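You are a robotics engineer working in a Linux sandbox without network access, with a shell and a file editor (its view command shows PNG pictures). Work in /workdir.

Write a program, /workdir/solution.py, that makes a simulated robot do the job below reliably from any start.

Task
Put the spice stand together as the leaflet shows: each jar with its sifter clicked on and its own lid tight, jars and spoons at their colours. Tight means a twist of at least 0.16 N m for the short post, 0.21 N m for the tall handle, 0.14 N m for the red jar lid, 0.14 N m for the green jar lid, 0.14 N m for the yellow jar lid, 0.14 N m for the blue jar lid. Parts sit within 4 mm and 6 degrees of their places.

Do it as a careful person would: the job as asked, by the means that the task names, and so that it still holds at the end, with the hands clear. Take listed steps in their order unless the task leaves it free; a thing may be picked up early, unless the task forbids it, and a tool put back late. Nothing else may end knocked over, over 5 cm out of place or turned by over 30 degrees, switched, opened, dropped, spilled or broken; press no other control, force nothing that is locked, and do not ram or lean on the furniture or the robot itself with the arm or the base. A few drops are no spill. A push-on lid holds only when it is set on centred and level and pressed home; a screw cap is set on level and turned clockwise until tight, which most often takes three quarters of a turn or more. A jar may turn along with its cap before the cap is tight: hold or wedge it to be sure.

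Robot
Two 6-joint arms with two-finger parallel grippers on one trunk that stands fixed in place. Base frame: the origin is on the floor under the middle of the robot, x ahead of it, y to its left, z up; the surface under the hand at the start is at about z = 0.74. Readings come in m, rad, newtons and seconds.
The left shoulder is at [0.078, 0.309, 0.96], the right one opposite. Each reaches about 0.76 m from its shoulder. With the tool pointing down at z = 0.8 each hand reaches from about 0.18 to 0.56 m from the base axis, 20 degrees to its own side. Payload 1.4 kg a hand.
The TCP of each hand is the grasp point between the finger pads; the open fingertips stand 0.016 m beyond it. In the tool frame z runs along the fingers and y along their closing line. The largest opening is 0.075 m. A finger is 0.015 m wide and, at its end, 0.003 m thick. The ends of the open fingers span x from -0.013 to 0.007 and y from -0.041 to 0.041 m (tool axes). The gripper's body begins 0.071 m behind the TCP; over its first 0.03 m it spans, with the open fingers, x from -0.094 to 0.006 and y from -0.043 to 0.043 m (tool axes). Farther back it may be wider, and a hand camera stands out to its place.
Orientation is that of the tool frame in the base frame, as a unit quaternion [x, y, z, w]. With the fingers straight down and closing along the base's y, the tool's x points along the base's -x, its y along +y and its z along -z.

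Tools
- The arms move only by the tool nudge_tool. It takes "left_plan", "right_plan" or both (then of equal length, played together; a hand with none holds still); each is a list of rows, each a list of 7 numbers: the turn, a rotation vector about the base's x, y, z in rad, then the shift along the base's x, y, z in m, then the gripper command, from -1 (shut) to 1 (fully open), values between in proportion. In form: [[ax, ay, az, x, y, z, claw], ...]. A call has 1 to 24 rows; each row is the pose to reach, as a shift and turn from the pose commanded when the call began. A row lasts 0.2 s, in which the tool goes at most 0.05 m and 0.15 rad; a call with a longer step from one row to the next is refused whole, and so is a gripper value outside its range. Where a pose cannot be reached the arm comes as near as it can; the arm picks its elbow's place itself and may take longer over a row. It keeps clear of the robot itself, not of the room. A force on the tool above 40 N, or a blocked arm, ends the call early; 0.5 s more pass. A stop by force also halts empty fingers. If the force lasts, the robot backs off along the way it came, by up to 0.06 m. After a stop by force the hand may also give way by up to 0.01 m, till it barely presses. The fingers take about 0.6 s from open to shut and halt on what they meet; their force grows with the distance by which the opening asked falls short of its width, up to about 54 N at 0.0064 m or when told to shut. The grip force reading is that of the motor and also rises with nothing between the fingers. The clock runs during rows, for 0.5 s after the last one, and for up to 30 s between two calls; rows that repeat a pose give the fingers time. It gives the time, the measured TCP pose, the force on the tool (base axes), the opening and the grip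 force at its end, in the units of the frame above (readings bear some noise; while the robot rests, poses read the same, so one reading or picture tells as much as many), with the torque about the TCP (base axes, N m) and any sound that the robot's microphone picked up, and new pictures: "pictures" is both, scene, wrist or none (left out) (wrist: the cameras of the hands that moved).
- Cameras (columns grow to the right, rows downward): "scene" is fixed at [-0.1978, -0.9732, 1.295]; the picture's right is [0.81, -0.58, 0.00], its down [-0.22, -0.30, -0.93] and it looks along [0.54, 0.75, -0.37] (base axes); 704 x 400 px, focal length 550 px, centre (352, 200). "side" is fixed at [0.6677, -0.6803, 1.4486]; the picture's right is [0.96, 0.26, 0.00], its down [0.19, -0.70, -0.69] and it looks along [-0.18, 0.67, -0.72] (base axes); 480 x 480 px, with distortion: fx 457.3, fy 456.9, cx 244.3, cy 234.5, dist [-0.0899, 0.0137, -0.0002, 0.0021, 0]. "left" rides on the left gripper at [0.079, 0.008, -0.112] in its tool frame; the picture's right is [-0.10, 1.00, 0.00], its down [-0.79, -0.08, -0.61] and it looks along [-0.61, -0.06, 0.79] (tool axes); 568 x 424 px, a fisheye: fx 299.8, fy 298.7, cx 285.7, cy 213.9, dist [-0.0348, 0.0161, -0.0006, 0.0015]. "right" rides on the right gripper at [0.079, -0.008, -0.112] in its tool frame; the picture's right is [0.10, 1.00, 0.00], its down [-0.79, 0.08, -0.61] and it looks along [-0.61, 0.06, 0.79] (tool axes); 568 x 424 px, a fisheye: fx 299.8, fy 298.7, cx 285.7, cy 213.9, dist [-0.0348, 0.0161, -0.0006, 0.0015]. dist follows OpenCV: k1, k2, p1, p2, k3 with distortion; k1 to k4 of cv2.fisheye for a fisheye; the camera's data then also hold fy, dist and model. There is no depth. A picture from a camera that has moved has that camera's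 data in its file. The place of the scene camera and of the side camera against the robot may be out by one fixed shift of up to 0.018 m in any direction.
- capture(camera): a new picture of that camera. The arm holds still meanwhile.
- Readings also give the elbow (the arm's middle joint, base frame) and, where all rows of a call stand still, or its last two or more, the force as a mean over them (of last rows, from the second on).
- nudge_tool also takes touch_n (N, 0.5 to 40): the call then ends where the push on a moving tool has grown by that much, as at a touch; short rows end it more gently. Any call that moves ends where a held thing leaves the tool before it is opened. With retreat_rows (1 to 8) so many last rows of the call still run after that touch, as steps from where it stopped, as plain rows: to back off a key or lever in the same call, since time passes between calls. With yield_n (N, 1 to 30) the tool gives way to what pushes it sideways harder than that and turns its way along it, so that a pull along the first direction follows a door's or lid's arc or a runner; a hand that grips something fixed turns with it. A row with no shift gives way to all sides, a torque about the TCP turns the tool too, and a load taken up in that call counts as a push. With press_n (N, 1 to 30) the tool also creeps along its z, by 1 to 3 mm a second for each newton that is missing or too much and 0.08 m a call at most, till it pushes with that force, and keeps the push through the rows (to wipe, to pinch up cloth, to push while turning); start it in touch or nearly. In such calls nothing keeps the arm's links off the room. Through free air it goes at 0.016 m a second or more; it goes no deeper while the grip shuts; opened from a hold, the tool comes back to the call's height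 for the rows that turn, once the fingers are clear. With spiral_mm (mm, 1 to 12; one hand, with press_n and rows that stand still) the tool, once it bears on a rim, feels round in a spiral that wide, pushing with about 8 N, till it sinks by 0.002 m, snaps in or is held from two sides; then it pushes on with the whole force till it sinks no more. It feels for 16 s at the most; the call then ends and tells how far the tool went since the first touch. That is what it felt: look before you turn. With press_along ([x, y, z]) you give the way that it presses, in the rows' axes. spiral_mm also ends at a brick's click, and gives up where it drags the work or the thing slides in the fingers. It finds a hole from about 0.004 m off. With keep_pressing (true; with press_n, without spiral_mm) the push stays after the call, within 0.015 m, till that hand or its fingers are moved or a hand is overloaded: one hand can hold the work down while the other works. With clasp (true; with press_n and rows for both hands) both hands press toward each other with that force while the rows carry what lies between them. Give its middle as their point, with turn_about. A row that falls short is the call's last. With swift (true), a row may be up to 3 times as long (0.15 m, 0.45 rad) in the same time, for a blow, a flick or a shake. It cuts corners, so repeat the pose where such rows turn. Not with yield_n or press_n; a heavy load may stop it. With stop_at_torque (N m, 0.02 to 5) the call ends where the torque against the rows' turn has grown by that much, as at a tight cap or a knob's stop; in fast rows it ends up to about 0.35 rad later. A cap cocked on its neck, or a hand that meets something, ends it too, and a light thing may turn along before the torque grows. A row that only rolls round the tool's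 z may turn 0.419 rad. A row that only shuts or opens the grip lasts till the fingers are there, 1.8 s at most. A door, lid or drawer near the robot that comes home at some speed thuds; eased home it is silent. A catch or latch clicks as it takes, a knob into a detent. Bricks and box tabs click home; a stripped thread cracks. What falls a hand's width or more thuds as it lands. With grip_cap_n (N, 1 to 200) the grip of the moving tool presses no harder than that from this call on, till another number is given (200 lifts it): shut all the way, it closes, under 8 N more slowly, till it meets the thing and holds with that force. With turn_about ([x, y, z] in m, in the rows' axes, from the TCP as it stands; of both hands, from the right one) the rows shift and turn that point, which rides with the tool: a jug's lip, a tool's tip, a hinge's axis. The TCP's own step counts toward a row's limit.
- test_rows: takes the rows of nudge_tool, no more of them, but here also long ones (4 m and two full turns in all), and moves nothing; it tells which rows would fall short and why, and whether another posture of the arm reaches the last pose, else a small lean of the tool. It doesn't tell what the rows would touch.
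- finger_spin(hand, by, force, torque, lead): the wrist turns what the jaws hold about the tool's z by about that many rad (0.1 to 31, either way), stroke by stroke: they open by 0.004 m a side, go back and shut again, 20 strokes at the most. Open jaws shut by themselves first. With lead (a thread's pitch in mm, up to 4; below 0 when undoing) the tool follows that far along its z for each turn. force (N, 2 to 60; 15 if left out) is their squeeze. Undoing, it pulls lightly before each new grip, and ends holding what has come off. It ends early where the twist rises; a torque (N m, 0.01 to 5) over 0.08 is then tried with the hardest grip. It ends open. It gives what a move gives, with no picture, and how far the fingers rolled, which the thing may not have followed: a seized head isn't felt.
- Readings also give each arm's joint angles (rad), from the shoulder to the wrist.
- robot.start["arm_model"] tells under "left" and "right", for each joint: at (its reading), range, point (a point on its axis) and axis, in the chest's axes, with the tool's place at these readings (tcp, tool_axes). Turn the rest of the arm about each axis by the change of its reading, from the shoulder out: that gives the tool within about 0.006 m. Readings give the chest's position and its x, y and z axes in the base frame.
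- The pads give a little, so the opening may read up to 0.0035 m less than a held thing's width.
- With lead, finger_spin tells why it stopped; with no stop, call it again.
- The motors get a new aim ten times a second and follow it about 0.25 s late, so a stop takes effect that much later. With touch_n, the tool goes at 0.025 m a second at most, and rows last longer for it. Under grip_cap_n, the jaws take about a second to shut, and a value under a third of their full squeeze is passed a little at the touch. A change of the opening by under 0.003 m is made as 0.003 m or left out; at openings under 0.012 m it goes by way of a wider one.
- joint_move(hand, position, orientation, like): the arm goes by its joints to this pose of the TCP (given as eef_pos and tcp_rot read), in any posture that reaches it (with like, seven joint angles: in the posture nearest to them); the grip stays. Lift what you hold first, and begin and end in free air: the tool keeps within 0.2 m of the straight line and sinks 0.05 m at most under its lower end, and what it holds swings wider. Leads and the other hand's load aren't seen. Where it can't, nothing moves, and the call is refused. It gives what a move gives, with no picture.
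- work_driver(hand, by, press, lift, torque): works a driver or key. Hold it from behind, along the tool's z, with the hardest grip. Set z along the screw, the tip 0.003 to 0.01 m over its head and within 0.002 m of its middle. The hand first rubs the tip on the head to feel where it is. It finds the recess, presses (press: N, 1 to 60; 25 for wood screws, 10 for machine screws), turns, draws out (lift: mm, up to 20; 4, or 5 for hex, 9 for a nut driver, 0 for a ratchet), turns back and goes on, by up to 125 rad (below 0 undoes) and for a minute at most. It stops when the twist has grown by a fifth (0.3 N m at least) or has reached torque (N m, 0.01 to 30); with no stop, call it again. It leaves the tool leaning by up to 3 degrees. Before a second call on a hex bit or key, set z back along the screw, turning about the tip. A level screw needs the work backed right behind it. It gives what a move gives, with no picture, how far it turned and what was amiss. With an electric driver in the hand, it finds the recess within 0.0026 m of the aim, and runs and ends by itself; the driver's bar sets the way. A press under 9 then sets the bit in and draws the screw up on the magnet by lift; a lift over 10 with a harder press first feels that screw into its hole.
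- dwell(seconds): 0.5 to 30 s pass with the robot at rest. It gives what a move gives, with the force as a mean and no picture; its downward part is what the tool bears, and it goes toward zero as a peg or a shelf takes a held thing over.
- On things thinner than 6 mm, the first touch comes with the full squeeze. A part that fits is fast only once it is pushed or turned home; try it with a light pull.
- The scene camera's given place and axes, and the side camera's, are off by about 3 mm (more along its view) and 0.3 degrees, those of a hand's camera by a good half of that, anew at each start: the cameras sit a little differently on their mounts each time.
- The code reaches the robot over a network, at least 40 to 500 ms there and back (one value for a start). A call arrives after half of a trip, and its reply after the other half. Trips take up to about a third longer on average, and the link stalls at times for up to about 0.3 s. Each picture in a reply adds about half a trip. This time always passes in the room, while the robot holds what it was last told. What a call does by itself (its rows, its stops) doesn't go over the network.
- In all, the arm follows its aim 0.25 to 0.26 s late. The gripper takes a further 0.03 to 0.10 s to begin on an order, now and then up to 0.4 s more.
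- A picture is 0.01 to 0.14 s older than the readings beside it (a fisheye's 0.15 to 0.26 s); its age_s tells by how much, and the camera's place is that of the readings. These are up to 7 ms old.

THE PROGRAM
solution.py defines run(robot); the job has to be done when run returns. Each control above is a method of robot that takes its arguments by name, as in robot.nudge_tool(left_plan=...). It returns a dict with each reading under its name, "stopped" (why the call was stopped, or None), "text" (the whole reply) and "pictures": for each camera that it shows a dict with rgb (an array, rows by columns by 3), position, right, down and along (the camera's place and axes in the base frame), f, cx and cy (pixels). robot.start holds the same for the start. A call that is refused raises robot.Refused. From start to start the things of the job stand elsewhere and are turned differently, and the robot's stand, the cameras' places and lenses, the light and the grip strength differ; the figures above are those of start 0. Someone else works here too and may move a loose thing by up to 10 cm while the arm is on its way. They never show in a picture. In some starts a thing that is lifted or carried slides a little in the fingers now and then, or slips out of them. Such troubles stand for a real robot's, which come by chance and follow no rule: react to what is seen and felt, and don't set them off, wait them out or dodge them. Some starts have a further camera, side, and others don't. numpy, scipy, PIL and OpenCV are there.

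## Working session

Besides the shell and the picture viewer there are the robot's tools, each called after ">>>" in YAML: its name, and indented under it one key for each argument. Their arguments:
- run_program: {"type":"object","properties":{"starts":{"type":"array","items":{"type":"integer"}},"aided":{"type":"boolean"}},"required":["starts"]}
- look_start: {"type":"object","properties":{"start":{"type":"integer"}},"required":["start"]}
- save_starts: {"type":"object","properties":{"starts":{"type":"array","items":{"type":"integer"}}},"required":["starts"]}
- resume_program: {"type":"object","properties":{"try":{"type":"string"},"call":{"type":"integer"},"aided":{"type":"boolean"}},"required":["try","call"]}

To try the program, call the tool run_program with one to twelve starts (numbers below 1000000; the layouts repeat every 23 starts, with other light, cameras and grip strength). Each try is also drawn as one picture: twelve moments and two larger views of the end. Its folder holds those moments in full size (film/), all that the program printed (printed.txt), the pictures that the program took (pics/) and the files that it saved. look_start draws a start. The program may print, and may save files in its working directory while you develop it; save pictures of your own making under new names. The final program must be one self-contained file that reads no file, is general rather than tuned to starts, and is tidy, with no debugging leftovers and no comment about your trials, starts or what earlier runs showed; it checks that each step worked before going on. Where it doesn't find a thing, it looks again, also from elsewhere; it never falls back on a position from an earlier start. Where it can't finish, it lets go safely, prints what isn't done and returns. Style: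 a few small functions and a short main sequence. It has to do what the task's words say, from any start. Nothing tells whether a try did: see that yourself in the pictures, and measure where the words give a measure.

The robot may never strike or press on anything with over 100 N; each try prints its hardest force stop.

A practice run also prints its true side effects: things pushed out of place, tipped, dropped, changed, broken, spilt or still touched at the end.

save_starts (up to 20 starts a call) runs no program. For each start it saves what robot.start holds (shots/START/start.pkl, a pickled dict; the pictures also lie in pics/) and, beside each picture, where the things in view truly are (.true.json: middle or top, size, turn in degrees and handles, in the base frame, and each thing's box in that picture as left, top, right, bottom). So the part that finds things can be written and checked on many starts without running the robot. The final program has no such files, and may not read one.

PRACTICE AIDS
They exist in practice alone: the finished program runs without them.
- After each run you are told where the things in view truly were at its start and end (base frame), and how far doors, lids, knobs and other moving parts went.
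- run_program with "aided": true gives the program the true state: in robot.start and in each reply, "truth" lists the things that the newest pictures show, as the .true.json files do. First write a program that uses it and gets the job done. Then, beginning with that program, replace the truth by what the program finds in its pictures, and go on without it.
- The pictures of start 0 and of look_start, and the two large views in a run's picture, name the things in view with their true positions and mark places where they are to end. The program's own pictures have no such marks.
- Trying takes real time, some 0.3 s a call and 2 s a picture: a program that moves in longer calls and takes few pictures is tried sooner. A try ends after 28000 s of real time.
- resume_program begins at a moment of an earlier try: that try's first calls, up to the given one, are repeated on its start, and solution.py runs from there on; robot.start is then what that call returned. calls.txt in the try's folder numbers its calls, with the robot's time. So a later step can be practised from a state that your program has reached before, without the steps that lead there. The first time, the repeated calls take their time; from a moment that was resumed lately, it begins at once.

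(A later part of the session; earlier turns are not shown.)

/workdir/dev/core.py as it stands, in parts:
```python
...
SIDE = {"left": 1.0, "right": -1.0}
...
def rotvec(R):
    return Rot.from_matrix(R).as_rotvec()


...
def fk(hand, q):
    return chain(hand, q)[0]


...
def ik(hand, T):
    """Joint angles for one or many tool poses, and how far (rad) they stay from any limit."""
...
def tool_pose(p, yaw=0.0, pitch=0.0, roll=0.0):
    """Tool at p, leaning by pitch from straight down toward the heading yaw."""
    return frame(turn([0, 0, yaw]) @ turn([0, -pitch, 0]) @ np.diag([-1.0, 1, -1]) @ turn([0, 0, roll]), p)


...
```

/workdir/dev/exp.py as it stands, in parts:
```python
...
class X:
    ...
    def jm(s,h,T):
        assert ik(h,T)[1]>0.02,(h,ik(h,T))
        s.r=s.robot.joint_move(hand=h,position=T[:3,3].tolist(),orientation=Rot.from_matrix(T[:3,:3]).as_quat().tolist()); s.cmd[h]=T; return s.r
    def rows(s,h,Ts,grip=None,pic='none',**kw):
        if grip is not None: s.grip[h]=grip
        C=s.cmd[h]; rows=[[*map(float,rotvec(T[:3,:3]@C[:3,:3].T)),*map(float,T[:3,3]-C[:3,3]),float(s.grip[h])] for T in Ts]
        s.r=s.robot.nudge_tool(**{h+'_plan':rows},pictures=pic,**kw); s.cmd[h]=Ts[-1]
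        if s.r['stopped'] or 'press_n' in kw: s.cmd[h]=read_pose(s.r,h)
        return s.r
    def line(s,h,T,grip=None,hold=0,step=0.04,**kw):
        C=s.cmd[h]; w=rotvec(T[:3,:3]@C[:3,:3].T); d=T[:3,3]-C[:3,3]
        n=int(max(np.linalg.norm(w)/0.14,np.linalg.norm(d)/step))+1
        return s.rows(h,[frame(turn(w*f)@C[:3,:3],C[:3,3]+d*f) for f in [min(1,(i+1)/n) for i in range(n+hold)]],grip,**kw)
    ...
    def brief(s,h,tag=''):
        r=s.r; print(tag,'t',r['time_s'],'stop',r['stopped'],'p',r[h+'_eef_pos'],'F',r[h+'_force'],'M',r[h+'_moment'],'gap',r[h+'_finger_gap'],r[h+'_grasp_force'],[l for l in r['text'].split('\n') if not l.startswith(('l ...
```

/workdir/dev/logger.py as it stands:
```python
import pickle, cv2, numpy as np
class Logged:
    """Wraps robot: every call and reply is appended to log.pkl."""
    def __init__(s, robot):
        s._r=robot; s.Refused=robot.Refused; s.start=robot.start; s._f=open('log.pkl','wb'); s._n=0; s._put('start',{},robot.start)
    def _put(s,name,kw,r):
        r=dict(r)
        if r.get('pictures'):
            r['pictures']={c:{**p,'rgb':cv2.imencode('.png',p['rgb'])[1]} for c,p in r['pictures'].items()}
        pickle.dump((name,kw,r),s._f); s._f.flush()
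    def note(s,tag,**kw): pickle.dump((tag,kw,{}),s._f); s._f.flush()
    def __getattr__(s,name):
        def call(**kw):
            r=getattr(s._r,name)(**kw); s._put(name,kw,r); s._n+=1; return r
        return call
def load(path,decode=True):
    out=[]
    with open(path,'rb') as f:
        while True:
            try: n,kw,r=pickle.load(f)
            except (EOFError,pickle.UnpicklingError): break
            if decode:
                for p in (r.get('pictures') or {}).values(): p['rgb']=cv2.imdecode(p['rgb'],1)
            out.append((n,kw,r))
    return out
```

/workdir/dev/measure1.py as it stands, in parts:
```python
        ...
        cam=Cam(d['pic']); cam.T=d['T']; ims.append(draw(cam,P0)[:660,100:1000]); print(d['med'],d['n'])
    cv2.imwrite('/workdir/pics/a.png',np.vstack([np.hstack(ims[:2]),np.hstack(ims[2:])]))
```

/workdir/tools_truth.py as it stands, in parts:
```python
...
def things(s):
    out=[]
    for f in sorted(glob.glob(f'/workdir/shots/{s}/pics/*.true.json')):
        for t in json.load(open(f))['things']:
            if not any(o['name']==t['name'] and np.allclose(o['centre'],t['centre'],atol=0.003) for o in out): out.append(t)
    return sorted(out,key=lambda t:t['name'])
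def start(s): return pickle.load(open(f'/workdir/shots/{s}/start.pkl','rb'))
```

```bash
cd /workdir; cat dev/vis0.py; cat tools_truth.py; cat solution.py; ls pics | head -50
```

```text
"""First, parameterised shape models (for measuring)."""
from core import *
COL=["green","yellow","blue","red"]
P0=dict(lid_r=.023,lid_h=.0205,sif_r=.0185,sif_h=.009,base_h=.016,base_r=.082,
 jar_r=.023,band0=.019,band1=.024,band2=.047,band3=.057,spice_z=.079,spice_r=.014,spice_r0=.0205,spice_z0=.067,
 pl_t=.008,pl_r=.082,ring_o=.031,ring_i=.0265,sock_r=.0095,sock_i=.006,sock_z=.022,pl_hole=.004)
for c,a in zip(COL,(45,135,225,315)):
    P0['hr_'+c]=.048; P0['ha_'+c]=np.radians(a); P0['sr_'+c]=.069; P0['sa_'+c]=np.radians(a-45)
def pol(r,a,z=0): return np.array([r*np.cos(a),r*np.sin(a),z])
class Cam:
    def __init__(s,p):
        s.T=frame(np.array([p['right'],p['down'],p['along']]).T,p['position'])
        s.T[:3,:3]=Rot.from_matrix(s.T[:3,:3]).as_matrix()
        s.f=np.array([p['f'],p['fy']]); s.c=np.array([p['cx'],p['cy']])-0.5; s.k=p['dist']; s.rgb=p['rgb']
        s.lab=cv2.GaussianBlur(cv2.cvtColor(p['rgb'].astype(np.float32)/255,cv2.COLOR_RGB2Lab),(0,0),0.6)
    def pix(s,P,T=None):
        T=s.T if T is None else T
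        X=(P-T[:3,3])@T[:3,:3]; r=np.hypot(X[...,0],X[...,1])+1e-12; t=np.arctan2(r,X[...,2]); t2=t*t; k=s.k
        return X[...,:2]*(t*(1+t2*(k[0]+t2*(k[1]+t2*(k[2]+t2*k[3]))))/r)[...,None]*s.f+s.c
def ring(eye,c,r,colour,mode,inward=1,n=40):
    """mode: 'all', 'top' (outline part of an upper edge), 'foot' (outline part of a lower edge), 'front' (on a wall)"""
    a=np.linspace(0,2*np.pi,n,endpoint=False); N=np.c_[np.cos(a),np.sin(a),0*a]; P=c+r*N
    wall=(unit(eye-P)*N).sum(1); above=eye[2]>c[2]
    t=np.c_[-N[:,1],N[:,0],0*a]; inside=-N*inward
    if mode=='all': ok=np.full(n,above)
    elif mode=='top': ok=(wall<-0.03) if above else (wall>0.03)
    elif mode=='foot': ok=(wall>0.03) if above else wall<-0.03
    else: ok=wall>0.15; inside=np.tile([0,0,inward],(n,1))
    return P,t,inside,ok,[colour]*n
def flank(eye,c,r0,z0,r1,z1,colour,n=5):
    e=eye-c; s=np.tile((np.arange(n)+.5)/n,2); r=r0+(r1-r0)*s; z=z0+(z1-z0)*s; k=(r1-r0)/(z1-z0)
    co=(r+(e[2]-z)*k)/np.hypot(e[0],e[1]); a=np.arctan2(e[1],e[0])+np.repeat([1,-1],n)*np.arccos(np.clip(co,-1,1))
    N=np.c_[np.cos(a),np.sin(a),0*a]
    return c+N*r[:,None]+z[:,None]*UP,N*k+UP,-N,np.abs(co)<0.95,[colour]*(2*n)
def contours(kind,colour,eye,p):
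    O=np.zeros(3); Z=lambda z:np.array([0,0,z])
    if kind=='lid': L=[ring(eye,Z(p['lid_h']),p['lid_r'],colour,'top'),ring(eye,O,p['lid_r'],colour,'foot'),flank(eye,O,p['lid_r'],0,p['lid_r'],p['lid_h'],colour,3)]
    if kind=='sifter': L=[ring(eye,Z(p['sif_h']),p['sif_r'],'white','top'),ring(eye,O,p['sif_r'],'white','foot')]
    if kind=='base': L=[ring(eye,Z(p['base_h']),p['base_r'],'white','all',n=100)]
    if kind=='jar':
        r=p['jar_r']
        L=[ring(eye,Z(p['band1']),r,'white','front',1),ring(eye,Z(p['band2']),r,'white','front',-1),flank(eye,O,r,p['band1'],r,p['band2'],'white'),
           ring(eye,Z(p['band0']),r,colour,'front',1),ring(eye,Z(p['band3']),r,colour,'front',-1),ring(eye,Z(p['spice_z']),p['spice_r'],'any','all')]
    if kind=='plate':
        L=[ring(eye,Z(p['pl_t']),p['pl_r'],'white','top',n=100),ring(eye,O,p['pl_r'],'white','foot',n=100)]
        for c in COL:
            h=pol(p['hr_'+c],p['ha_'+c],p['pl_t']); s=pol(p['sr_'+c],p['sa_'+c])
            L+=[ring(eye,h,p['ring_o'],c,'all'),ring(eye,h,p['ring_i'],c,'all',-1),ring(eye,s+Z(p['sock_z']),p['sock_r'],c,'top',n=16),ring(eye,s+Z(p['pl_t']),p['sock_r'],c,'foot',n=16),flank(eye,s,p['sock_r'],p['pl_t'],p['sock_r'],p['sock_z'],c,2)]
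    return [np.concatenate(x) for x in zip(*L)]
def match(lab,cls):
    L,a,b=lab[...,0],lab[...,1],lab[...,2]; C=np.hypot(a,b)/(L+16); h=np.degrees(np.arctan2(b,a))
    d=lambda h0,w:np.abs((h-h0+180)%360-180)<w
    return {'red':d(35,20)&(C>.7),'green':d(130,25)&(C>.4),'blue':d(-80,50)&(C>.2),'yellow':d(86,9)&(C>.7),'white':(C<.3)&(L>28),'any':L>8}[cls]
def edges(cam,P,t,inside,cls,reach):
    u=cam.pix(P); tt=unit(cam.pix(P+t*1e-4)-u); n=np.c_[-tt[:,1],tt[:,0]]
    n*=-np.sign(((cam.pix(P+inside*1e-4)-u)*n).sum(1))[:,None]
    s=np.arange(-reach-2.5,reach+2.51,0.5); g=(u[:,None]+n[:,None]*s[:,None]).astype(np.float32)
    prof=cv2.remap(cam.lab,g[...,0],g[...,1],cv2.INTER_CUBIC)
    G=np.linalg.norm((prof[:,2:]-prof[:,:-2])*[.7,1,1],axis=2); G=np.pad(G,((0,0),(1,1)))
    ok=np.zeros(G.shape,bool)
    for c in set(cls):
        m=cls==c; ok[m,5:-5]=match(prof[m,1:-9],c)&((~match(prof[m,9:-1],c)) if c!='any' else True)&(prof[m,9:-1,0]>14)
    ok[:,1:-1]&=(G[:,1:-1]>=G[:,2:])&(G[:,1:-1]>=G[:,:-2])&(G[:,1:-1]>2.5)
    sc=ok*np.sqrt(G)*np.exp(-.5*(s/reach*1.3)**2); k=sc.argmax(1).clip(1,len(s)-2); i=np.arange(len(k))
    a,b,c=G[i,k-1],G[i,k],G[i,k+1]; off=s[k]+0.25*(a-c)/np.minimum(a-2*b+c,-1e-6)
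    good=(sc.max(1)>0)&(np.linalg.norm((u-cam.c)/cam.f,axis=1)<1.0)&(u>4).all(1)&(u<[563,419]).all(1)
    return u+n*np.where(good,off,0)[:,None],n,good
import json,glob,pickle,numpy as np
def things(s):
    out=[]
    for f in sorted(glob.glob(f'/workdir/shots/{s}/pics/*.true.json')):
        for t in json.load(open(f))['things']:
            if not any(o['name']==t['name'] and np.allclose(o['centre'],t['centre'],atol=0.003) for o in out): out.append(t)
    return sorted(out,key=lambda t:t['name'])
def start(s): return pickle.load(open(f'/workdir/shots/{s}/start.pkl','rb'))
import sys; sys.path.insert(0,'/workdir/dev')
from exp import *
def run(robot):
    x=X(robot); rng=np.random.default_rng(0)
    x.jm('left',tool_pose([0.25,0.42,1.0],0.3))
    h='right'; T0=tool_pose([0.42,-0.12,0.92],0.5,0.15,0.5); x.jm(h,T0); q0=ik(h,T0)[0]
    lag=np.array([4,14,10,9,8,6])*1e-3
    for mode in ('dither','dither2','wrist'):
        E=[]
        for k in range(12):
            T=frame(turn(rng.normal(size=3)*.03)@T0[:3,:3],T0[:3,3]+rng.normal(size=3)*.01); qt=ik(h,T)[0]; row=[]; bias=np.zeros(6)
            x.line(h,T); qc=qt.copy()
            for it in range(4):
                q=x.q(h); d=qt-q
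                if mode=='wrist':
                    if it==0: qc=qt+np.clip(d/.0015,-1,1)*lag
                    else:
                        J=jacobian(h,q)[:3]; w=np.array([.3,.05,.15,1,1,0.01]); e=T[:3,3]-np.array(x.r[h+'_eef_pos'])
                        d=w*(J.T@np.linalg.solve((J*w)@J.T+1e-3*np.eye(3),e)); pre=qc-q
                        mv=np.abs(d)>.0012; same=pre*np.sign(d)>0.7*lag
                        qc=np.where(mv,np.where(same,qc+d,q+d+np.sign(d)*lag*.9),q+pre*.6)
                    x.rows(h,[fk(h,qc)])
                else:
                    if it: bias+=d*.7
                    amp=(1.9,-1.7,1.5,-1.35,1.2,-1.05,.9,-.7,0) if mode=='dither' else (1.6,-1.3,1.0,-.5,0)
                    x.rows(h,[fk(h,qt+bias+a*lag*[1,1,-1,1,1,1]) for a in amp])
                row.append(np.linalg.norm(np.array(x.r[h+'_eef_pos'])-T[:3,3])*1000)
            E.append(row)
        print(mode); print(np.array(E).T)
    # gripper pictures
    P=[0.38,-0.12,0.95]; x.jm('right',tool_pose(P,0.5))
    x.jm('left',tool_pose([0.40,0.06,1.02],-1.4,1.0))
    for roll,grip in ((0,1),(0.6,1),(1.07,1),(1.07,-1),(1.9,1),(-0.5,1),(-1.2,1),(-1.9,1),(-1.9,-1)):
        x.line('right',tool_pose(P,0.5,0.1,roll),grip,hold=3); x.brief('right',roll)
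        x.robot.capture(camera='left')
    for g in (1,0.5,0,-0.5,-1): x.line('right',x.cmd['right'],g,hold=3,pic='wrist')
    x.jm('left',tool_pose([0.25,0.42,1.0],0.3))
    # push on the base's stud
    x.jm('right',tool_pose([0.499,-0.066,0.86],0.5,0.45)); x.line('right',x.cmd['right'],0,hold=3)
    x.line('right',tool_pose([0.499,-0.066,0.78],0.5,0.45),pic='wrist'); x.brief('right','above')
    x.line('right',tool_pose([0.499,-0.066,0.755],0.5,0.45),step=.003,touch_n=4,pic='wrist'); x.brief('right','touch')
    x.line('right',x.cmd['right'],-1,hold=4,pic='wrist'); x.brief('right','grip')
    for k in range(4):
        T=x.cmd['right'].copy(); T[0,3]-=0.012; x.line('right',T,step=.005,pic='wrist'); x.brief('right','pull'); print([t['centre'] for t in x.r['truth'] if 'base' in t['name']])
    x.line('right',x.cmd['right'],1,hold=3); T=x.cmd['right'].copy(); T[2,3]+=.1; x.line('right',T)
a.png
b.png
c.png
m0.png
m1.png
```

View /workdir/start0/pics/000_scene.png

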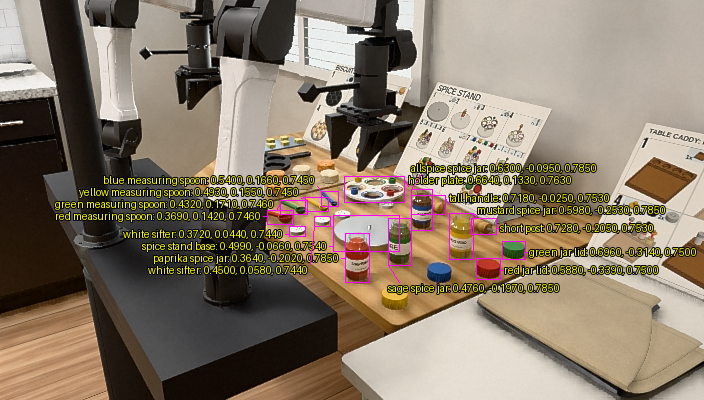

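View /workdir/start0/pics/000_side.png

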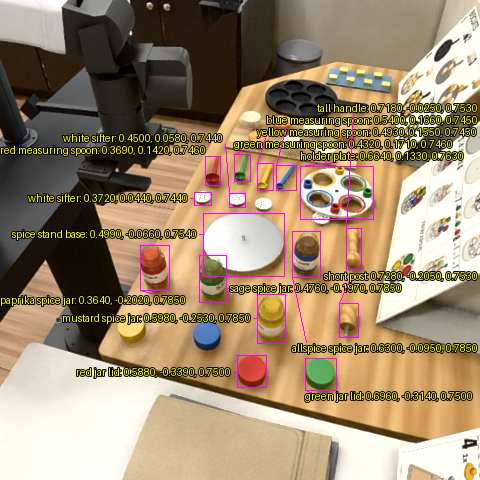

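View /workdir/start0/pics/000_right.png

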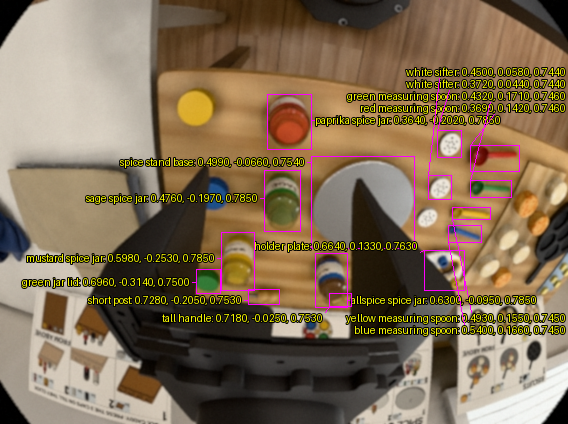

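```bash
cd /workdir; python3 -c "
from tools_truth import *
for s in (0,4):
    for t in things(s): print(t)
    print()
"; python3 -c "
import json;d=json.load(open('/workdir/shots/0/pics/000_side.true.json'));print({k:(v if k!='things' else len(v)) for k,v in d.items()})"; ls shots/0/pics runs/008_start0 runs/008_start0/film; cat runs/008_start0/calls.txt | head -5
```

```text
{'name': 'allspice spice jar', 'centre': [0.63, -0.095, 0.785], 'size': [0.046, 0.046, 0.091], 'yaw': -21.0, 'tilt': 0, 'foot_top_z': [0.74, 0.831], 'box': [70, 289, 106, 336]}
{'name': 'blue measuring spoon', 'centre': [0.54, 0.166, 0.745], 'size': [0.019, 0.01, 0.096], 'yaw': 168.0, 'tilt': 90, 'foot_top_z': [0.74, 0.75]}
{'name': 'green jar lid', 'centre': [0.696, -0.314, 0.75], 'size': [0.046, 0.046, 0.021], 'yaw': -90.0, 'tilt': 0, 'foot_top_z': [0.74, 0.761], 'box': [47, 305, 65, 323]}
{'name': 'green measuring spoon', 'centre': [0.432, 0.171, 0.746], 'size': [0.029, 0.015, 0.105], 'yaw': -176.0, 'tilt': 87, 'foot_top_z': [0.735, 0.757], 'box': [115, 213, 170, 237]}
{'name': 'holder plate', 'centre': [0.664, 0.133, 0.763], 'size': [0.164, 0.164, 0.022], 'yaw': -87.0, 'tilt': 0, 'foot_top_z': [0.752, 0.774]}
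{'name': 'mustard spice jar', 'centre': [0.598, -0.253, 0.785], 'size': [0.046, 0.046, 0.091], 'yaw': -66.0, 'tilt': 0, 'foot_top_z': [0.74, 0.831], 'box': [25, 280, 61, 325]}
{'name': 'paprika spice jar', 'centre': [0.364, -0.202, 0.785], 'size': [0.046, 0.046, 0.091], 'yaw': 170.0, 'tilt': 0, 'foot_top_z': [0.74, 0.831], 'box': [-19, 209, 16, 252]}
{'name': 'red jar lid', 'centre': [0.588, -0.339, 0.75], 'size': [0.046, 0.046, 0.021], 'yaw': -97.0, 'tilt': 0, 'foot_top_z': [0.74, 0.761], 'box': [21, 280, 39, 298]}
{'name': 'red measuring spoon', 'centre': [0.369, 0.142, 0.746], 'size': [0.036, 0.019, 0.112], 'yaw': -170.0, 'tilt': 84, 'foot_top_z': [0.731, 0.761], 'box': [85, 178, 139, 214]}
{'name': 'sage spice jar', 'centre': [0.476, -0.197, 0.785], 'size': [0.046, 0.046, 0.091], 'yaw': -96.0, 'tilt': 0, 'foot_top_z': [0.74, 0.831], 'box': [8, 246, 44, 292]}
{'name': 'short post', 'centre': [0.728, -0.205, 0.753], 'size': [0.027, 0.027, 0.06], 'yaw': -90.0, 'tilt': 90, 'foot_top_z': [0.74, 0.767], 'box': [79, 317, 96, 331]}
{'name': 'spice stand base', 'centre': [0.499, -0.066, 0.754], 'size': [0.164, 0.164, 0.028], 'yaw': -89.0, 'tilt': 0, 'foot_top_z': [0.74, 0.768], 'box': [39, 228, 105, 291]}
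{'name': 'tall handle', 'centre': [0.718, -0.025, 0.753], 'size': [0.03, 0.03, 0.097], 'yaw': 13.0, 'tilt': 87, 'foot_top_z': [0.731, 0.775], 'box': [113, 318, 130, 333]}
{'name': 'white sifter', 'centre': [0.372, 0.044, 0.744], 'size': [0.037, 0.037, 0.009], 'yaw': -84.0, 'tilt': 0, 'foot_top_z': [0.74, 0.749], 'box': [65, 193, 84, 213]}
{'name': 'white sifter', 'centre': [0.45, 0.058, 0.744], 'size': [0.037, 0.037, 0.009], 'yaw': 82.0, 'tilt': 0, 'foot_top_z': [0.74, 0.749], 'box': [89, 226, 108, 245]}
{'name': 'yellow measuring spoon', 'centre': [0.493, 0.155, 0.745], 'size': [0.024, 0.013, 0.1], 'yaw': 179.0, 'tilt': 88, 'foot_top_z': [0.738, 0.753], 'box': [125, 245, 153, 259]}

{'name': 'allspice spice jar', 'centre': [0.645, 0.0, 0.785], 'size': [0.046, 0.046, 0.091], 'yaw': 75.0, 'tilt': 0, 'foot_top_z': [0.74, 0.831], 'box': [218, 272, 249, 324]}
{'name': 'blue measuring spoon', 'centre': [0.287, 0.172, 0.745], 'size': [0.019, 0.01, 0.096], 'yaw': -133.0, 'tilt': 90, 'foot_top_z': [0.74, 0.75], 'box': [281, 30, 342, 98]}
{'name': 'green jar lid', 'centre': [0.753, -0.045, 0.75], 'size': [0.046, 0.046, 0.021], 'yaw': -39.0, 'tilt': 0, 'foot_top_z': [0.74, 0.761], 'box': [217, 308, 240, 324]}
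{'name': 'green measuring spoon', 'centre': [0.225, 0.108, 0.746], 'size': [0.029, 0.015, 0.105], 'yaw': -134.0, 'tilt': 87, 'foot_top_z': [0.735, 0.757], 'box': [210, -17, 275, 61]}
{'name': 'holder plate', 'centre': [0.405, 0.229, 0.763], 'size': [0.164, 0.164, 0.022], 'yaw': -44.0, 'tilt': 0, 'foot_top_z': [0.752, 0.774], 'box': [299, 86, 426, 204]}
{'name': 'mustard spice jar', 'centre': [0.541, -0.103, 0.785], 'size': [0.046, 0.046, 0.091], 'yaw': -69.0, 'tilt': 0, 'foot_top_z': [0.74, 0.831]}
{'name': 'paprika spice jar', 'centre': [0.377, -0.134, 0.785], 'size': [0.046, 0.046, 0.091], 'yaw': -42.0, 'tilt': 0, 'foot_top_z': [0.74, 0.831], 'box': [74, 154, 125, 212]}
{'name': 'red jar lid', 'centre': [0.653, -0.107, 0.75], 'size': [0.046, 0.046, 0.021], 'yaw': 144.0, 'tilt': 0, 'foot_top_z': [0.74, 0.761]}
{'name': 'red measuring spoon', 'centre': [0.196, 0.056, 0.746], 'size': [0.036, 0.019, 0.112], 'yaw': -134.0, 'tilt': 84, 'foot_top_z': [0.731, 0.761], 'box': [156, -34, 226, 55]}
{'name': 'sage spice jar', 'centre': [0.438, -0.175, 0.785], 'size': [0.046, 0.046, 0.091], 'yaw': 0.0, 'tilt': 0, 'foot_top_z': [0.74, 0.831], 'box': [76, 195, 120, 249]}
{'name': 'short post', 'centre': [0.737, 0.036, 0.753], 'size': [0.027, 0.027, 0.06], 'yaw': 71.0, 'tilt': 90, 'foot_top_z': [0.74, 0.767], 'box': [248, 302, 279, 317]}
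{'name': 'spice stand base', 'centre': [0.462, 0.019, 0.754], 'size': [0.164, 0.164, 0.028], 'yaw': 48.0, 'tilt': 0, 'foot_top_z': [0.74, 0.768], 'box': [163, 148, 274, 246]}
{'name': 'tall handle', 'centre': [0.585, 0.105, 0.753], 'size': [0.03, 0.03, 0.097], 'yaw': -13.0, 'tilt': 87, 'foot_top_z': [0.731, 0.776], 'box': [258, 246, 318, 267]}
{'name': 'white sifter', 'centre': [0.311, -0.061, 0.744], 'size': [0.037, 0.037, 0.009], 'yaw': -16.0, 'tilt': 0, 'foot_top_z': [0.74, 0.749], 'box': [119, 102, 149, 134]}
{'name': 'white sifter', 'centre': [0.305, 0.034, 0.744], 'size': [0.037, 0.037, 0.009], 'yaw': 135.0, 'tilt': 0, 'foot_top_z': [0.74, 0.749], 'box': [181, 80, 214, 113]}
{'name': 'yellow measuring spoon', 'centre': [0.271, 0.132, 0.745], 'size': [0.024, 0.013, 0.1], 'yaw': -134.0, 'tilt': 88, 'foot_top_z': [0.738, 0.753], 'box': [242, 19, 303, 92]}

{'time_s': 0.0, 'things': 16}
runs/008_start0:
calls.txt
film
film.png
log.pkl
pics
printed.txt
solution.py

runs/008_start0/film:
00_0s.png
01_22s.png
02_39s.png
03_61s.png
04_84s.png
05_106s.png
06_129s.png
07_161s.png
08_201s.png
09_249s.png
10_293s.png
11_348s.png

shots/0/pics:
000_left.json
000_left.png
000_left.true.json
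000_right.json
000_right.png
000_right.true.json
000_scene.json
000_scene.png
000_scene.true.json
000_side.json
000_side.png
000_side.true.json
1 1.0 s joint_move
2 2.2 s joint_move
3 3.1 s nudge_tool
4 5.7 s nudge_tool
5 8.2 s nudge_tool
```

```bash
cd /workdir; cat > /tmp/lay.py <<'E'
import sys; sys.path.insert(0,'/workdir')
from tools_truth import *
import cv2
ims=[]
for s in range(23):
    im=np.full((300,330,3),255,np.uint8)
    P=lambda x,y:(int(165-y*370),int(300-(x-0.03)*370))
    for sy in (.3,-.3):
        cv2.circle(im,P(.06,sy),int(.67*370),(200,200,200),1); cv2.circle(im,P(.06,sy),int(.48*370),(220,220,160),1)
    far=[]
    for t in things(s):
        n=t['name']; c=t['centre']; col=(0,0,0)
        for k,v in dict(red=(0,0,255),paprika=(0,0,255),green=(0,160,0),sage=(0,160,0),yellow=(0,200,230),mustard=(0,200,230),blue=(255,0,0),allspice=(255,0,0)).items():
            if k in n: col=v
        d=min(np.hypot(c[0]-.06,c[1]-sy) for sy in (.3,-.3))
        if d>.64: far.append('%s %.3f'%(n.replace(' spice','').replace('jar lid','lid'),d))
        if 'base' in n: far.insert(0,'BASE %.2f %.2f d%.2f'%(c[0],c[1],d))
        if 'spoon' in n or 'post' in n or 'handle' in n:
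            a=np.radians(t['yaw']); L=t['size'][2]/2
            cv2.line(im,P(c[0]-L*np.cos(a),c[1]-L*np.sin(a)),P(c[0]+L*np.cos(a),c[1]+L*np.sin(a)),col if 'spoon' in n else (30,100,170),3) if 'spoon' not in n else cv2.circle(im,P(*c[:2]),3,col,-1)
        else: cv2.circle(im,P(*c[:2]),int(t['size'][0]/2*370),col,-1 if 'lid' in n else 1)
    cv2.putText(im,str(s),(5,20),0,.6,(0,0,0),2); ims.append(im); print(s,far)
ims.append(ims[0]*0)
cv2.imwrite('pics/a.png',np.vstack([np.hstack(ims[i:i+6]) for i in range(0,24,6)]))
ims=[cv2.resize(cv2.imread(f'shots/{s}/pics/000_side.png'),(330,330),interpolation=cv2.INTER_AREA) for s in range(24)]
cv2.imwrite('pics/b.png',np.vstack([np.hstack(ims[i:i+6]) for i in range(0,24,6)]))
E
python3 /tmp/lay.py
```

```text
0 ['BASE 0.50 -0.07 d0.50', 'short post 0.675', 'tall handle 0.713']
1 ['BASE 0.53 -0.09 d0.52', 'green lid 0.646']
2 ['BASE 0.51 -0.08 d0.50', 'allspice jar 0.653', 'green lid 0.698', 'short post 0.723', 'tall handle 0.667']
3 ['BASE 0.46 -0.02 d0.49', 'allspice jar 0.677', 'green lid 0.672', 'short post 0.646', 'tall handle 0.673']
4 ['BASE 0.46 0.02 d0.49', 'allspice jar 0.657', 'green lid 0.738', 'short post 0.727']
5 ['BASE 0.45 -0.00 d0.49', 'allspice jar 0.649', 'green lid 0.668']
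6 ['BASE 0.49 -0.02 d0.51', 'allspice jar 0.662', 'holder plate 0.646', 'tall handle 0.689']
7 ['BASE 0.46 0.00 d0.50']
8 ['BASE 0.46 -0.07 d0.45', 'short post 0.643', 'tall handle 0.672']
9 ['BASE 0.47 -0.08 d0.47']
10 ['BASE 0.51 -0.03 d0.52', 'short post 0.675']
11 ['BASE 0.51 0.09 d0.49', 'allspice jar 0.686', 'green lid 0.715']
12 ['BASE 0.47 0.01 d0.51', 'red lid 0.683']
13 ['BASE 0.54 -0.04 d0.55', 'allspice jar 0.649', 'short post 0.682']
14 ['BASE 0.52 -0.04 d0.53', 'green lid 0.653', 'holder plate 0.654', 'short post 0.716']
15 ['BASE 0.54 0.01 d0.56', 'allspice jar 0.663', 'tall handle 0.717']
16 ['BASE 0.35 0.02 d0.41']
17 ['BASE 0.39 -0.10 d0.39']
18 ['BASE 0.47 -0.08 d0.46', 'green lid 0.642', 'short post 0.649']
19 ['BASE 0.45 -0.01 d0.48', 'allspice jar 0.650', 'green lid 0.740']
20 ['BASE 0.46 -0.03 d0.49', 'allspice jar 0.684', 'short post 0.746']
21 ['BASE 0.50 -0.02 d0.52', 'allspice jar 0.690', 'tall handle 0.643']
22 ['BASE 0.38 -0.10 d0.38']
```

View /workdir/pics/b.png

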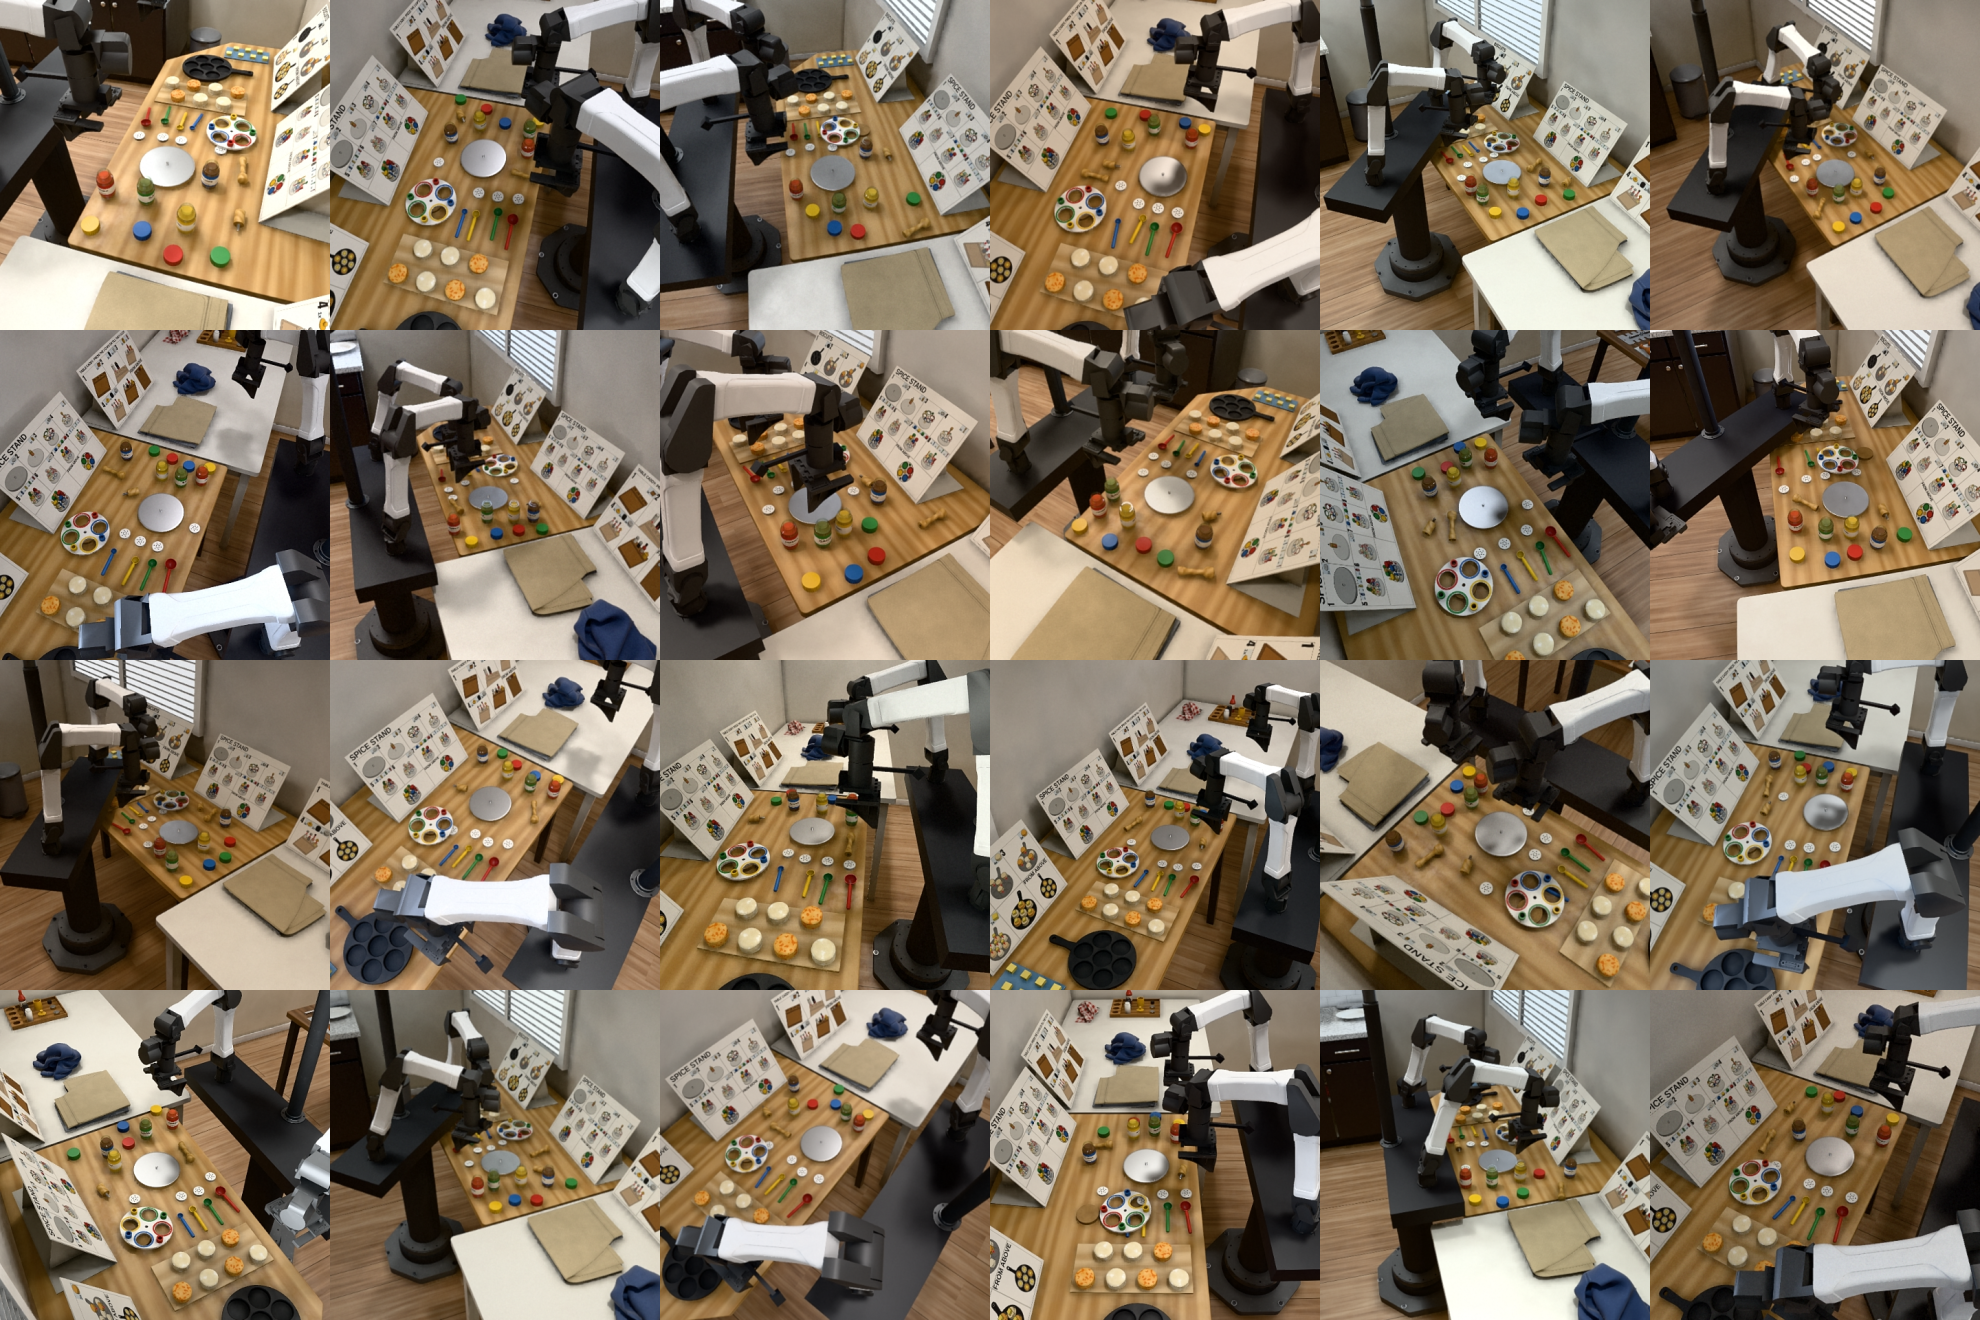

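View /workdir/pics/a.png

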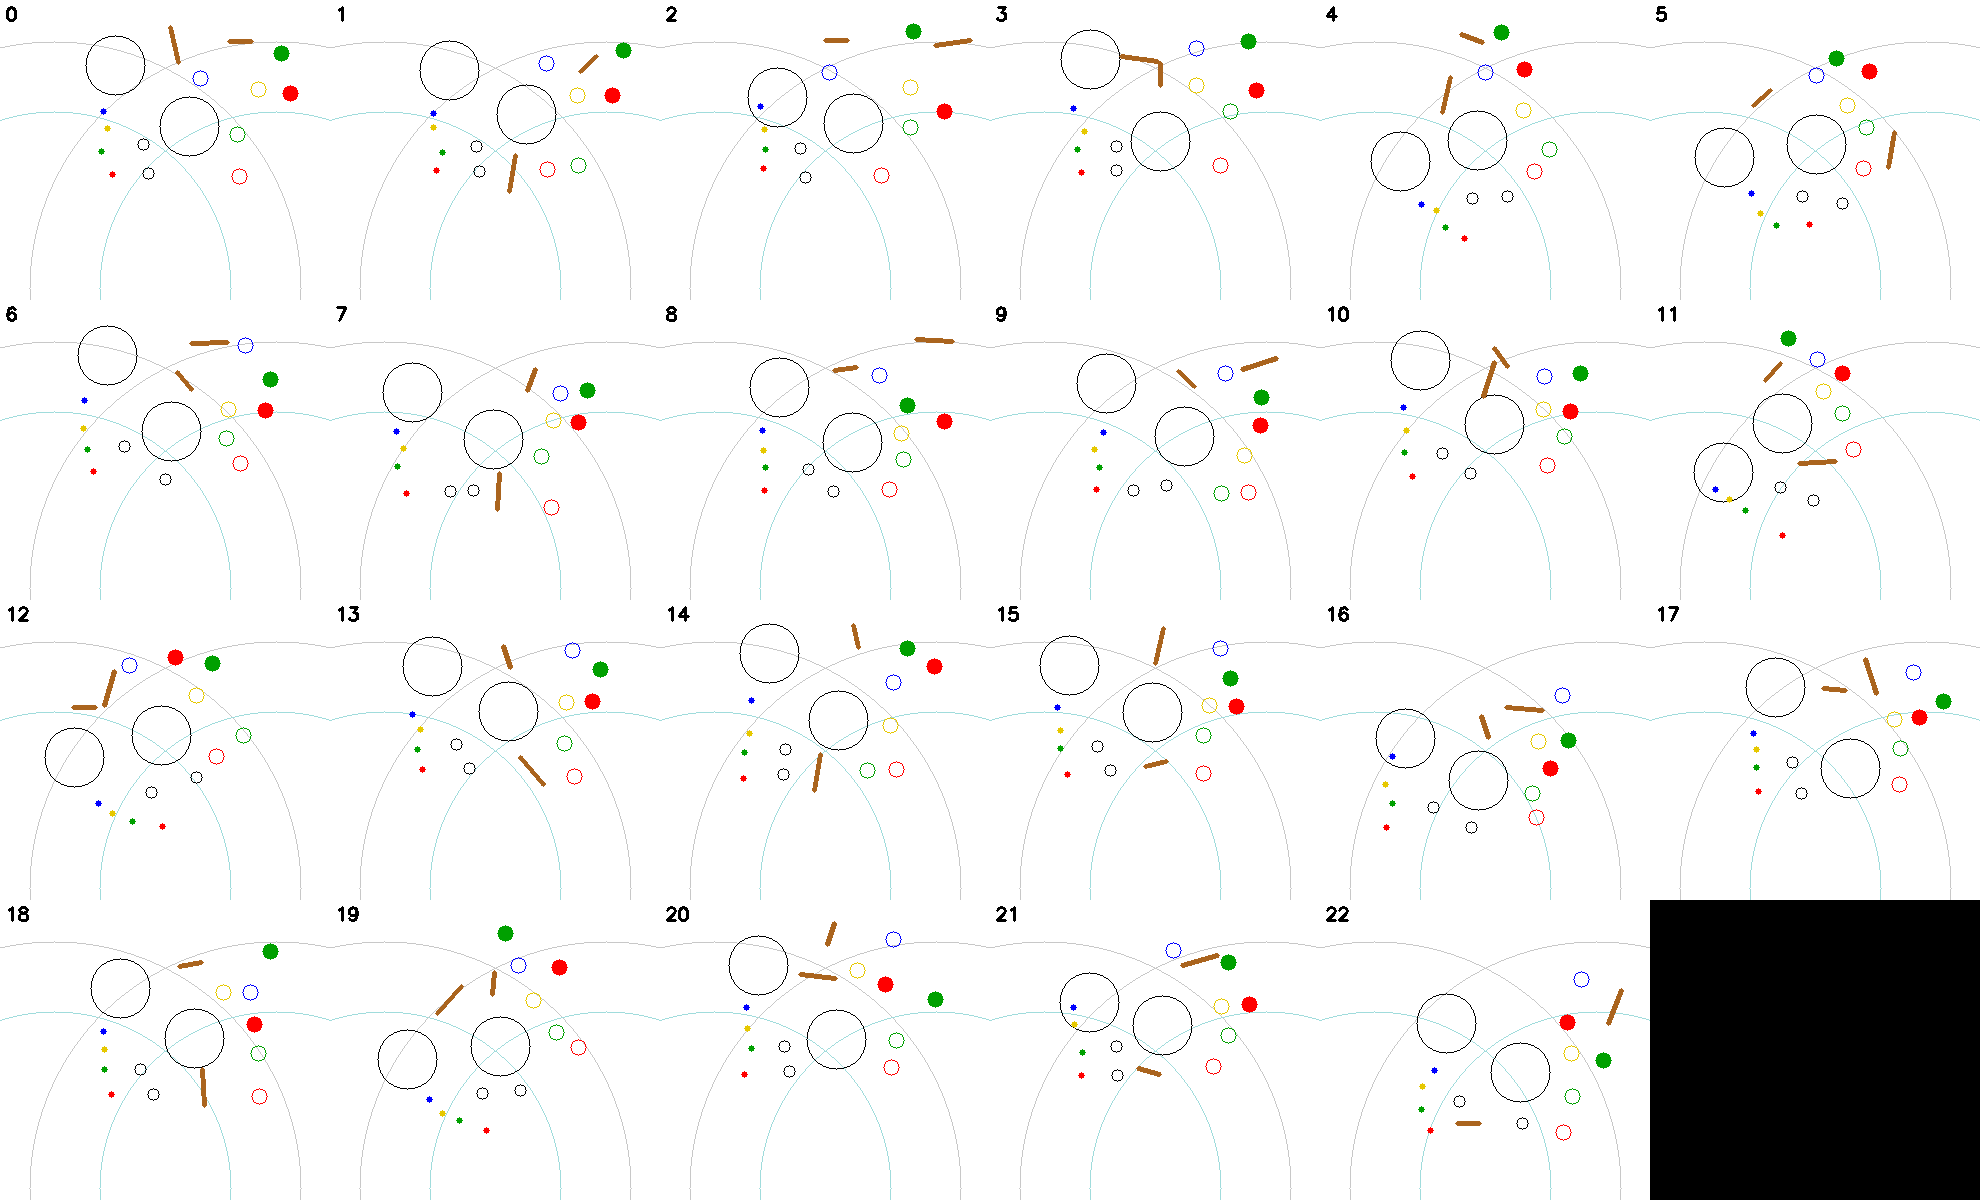

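```bash
cd /workdir; python3 -c "
from tools_truth import *
import numpy as np
for s in range(0,23,2):
    r=start(s); print(s,r['left_eef_pos'],r['right_eef_pos'])
"
cat > solution.py <<'E'
import sys; sys.path.insert(0,'/workdir/dev')
from exp import *
SURVEY=[(0.28,0.20,1.00,0,0,0),(0.38,0.29,1.02,0,0.35,0.5),(0.48,0.22,1.00,0,0.55,-0.4),(0.48,0.08,0.99,0,0.5,0.3),
        (0.37,0.03,0.98,-0.5,0.35,-0.3),(0.27,0.06,0.99,0,-0.1,0.9),(0.38,0.16,0.97,1.0,0.35,0.0),(0.38,0.16,0.97,-0.8,0.3,-0.6)]
def pose(h,x,y,z,yaw,pitch,roll):
    s=SIDE[h]; return tool_pose([x,s*y,z],s*(np.arctan2(y-.3,x-.06)+yaw),pitch,s*roll)
def glide(x,h,T,**kw):
    a,b=ik(h,x.cmd[h])[0],ik(h,T)[0]
    for n in range(2,25):
        Ts=[fk(h,a+(b-a)*k/n) for k in range(n+1)]
        if all(np.linalg.norm(A[:3,3]-B[:3,3])<.045 and np.linalg.norm(rotvec(A[:3,:3]@B[:3,:3].T))<.14 for A,B in zip(Ts,Ts[1:])): break
    return x.rows(h,Ts[1:]+[T],**kw)
def run(robot):
    x=X(robot)
    for h in SIDE: x.jm(h,pose(h,.24,.34,1.0,0,0,0))
    for h in ('right','left'):
        for p in SURVEY:
            r=glide(x,h,pose(h,*p),pic='wrist')
            if r['stopped'] or np.linalg.norm(np.array(r[h+'_eef_pos'])-x.cmd[h][:3,3])>.02: x.brief(h,p)
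        glide(x,h,pose(h,.24,.34,1.0,0,0,0))
E
python3 -c "
import sys; sys.path.insert(0,'/workdir')
from solution import *
for p in SURVEY+[(.24,.34,1.0,0,0,0)]: print(np.degrees(ik('right',pose('right',*p))[0]),ik('right',pose('right',*p))[1].round(2))
"
```

```text
0 [0.2762, 0.4399, 0.9904] [0.331, -0.216, 0.9966]
2 [0.258, 0.0935, 1.0018] [0.2793, -0.1758, 1.0105]
4 [0.3079, 0.1376, 0.9813] [0.3035, -0.1388, 0.9907]
6 [0.2777, 0.4431, 0.956] [0.3048, -0.5514, 0.9596]
8 [0.3234, 0.077, 0.9602] [0.3566, -0.2244, 0.9588]
10 [0.3254, 0.0865, 0.9587] [0.3412, -0.1978, 0.9589]
12 [0.2544, 0.0955, 1.014] [0.2924, -0.1601, 1.0057]
14 [0.307, 0.139, 0.9588] [0.3439, -0.1934, 0.9583]
16 [0.322, 0.0846, 0.9596] [0.3006, -0.1454, 0.9876]
18 [0.2921, 0.4184, 0.9588] [0.3173, -0.2342, 0.9591]
20 [0.2759, 0.4464, 0.957] [0.2478, -0.4795, 1.013]
22 [0.2696, 0.0392, 1.0012] [0.3742, -0.2934, 0.9589]
[24.4  3.  96.9 80.  90.   0. ] 0.14
[  5.8   1.1  94.7  64.2  91.4 -24.9] 0.41
[ 8.2 14.2 87.2 47.1 88.6 20.7] 0.51
[ 29.4  28.4  68.9  54.1  90.8 -15.7] 0.38
[ 38.2  24.4  74.6  63.7  79.7 -12.7] 0.42
[ 54.2  22.4  76.3  87.   89.5 -46.2] 0.02
[ 25.8  12.1  92.6  64.8 107.2  57.9] 0.4
[ 19.2  15.7  88.5  64.6  76.9 -14.6] 0.41
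[-12.5  -9.4 108.6  80.7  90.   -0. ] 0.13
```

```bash
cd /workdir; sed -i 's/(0.27,0.06,0.99,0,-0.1,0.9)/(0.27,0.06,0.99,0,0.05,0.9)/' solution.py
```

```text
(no output)
```

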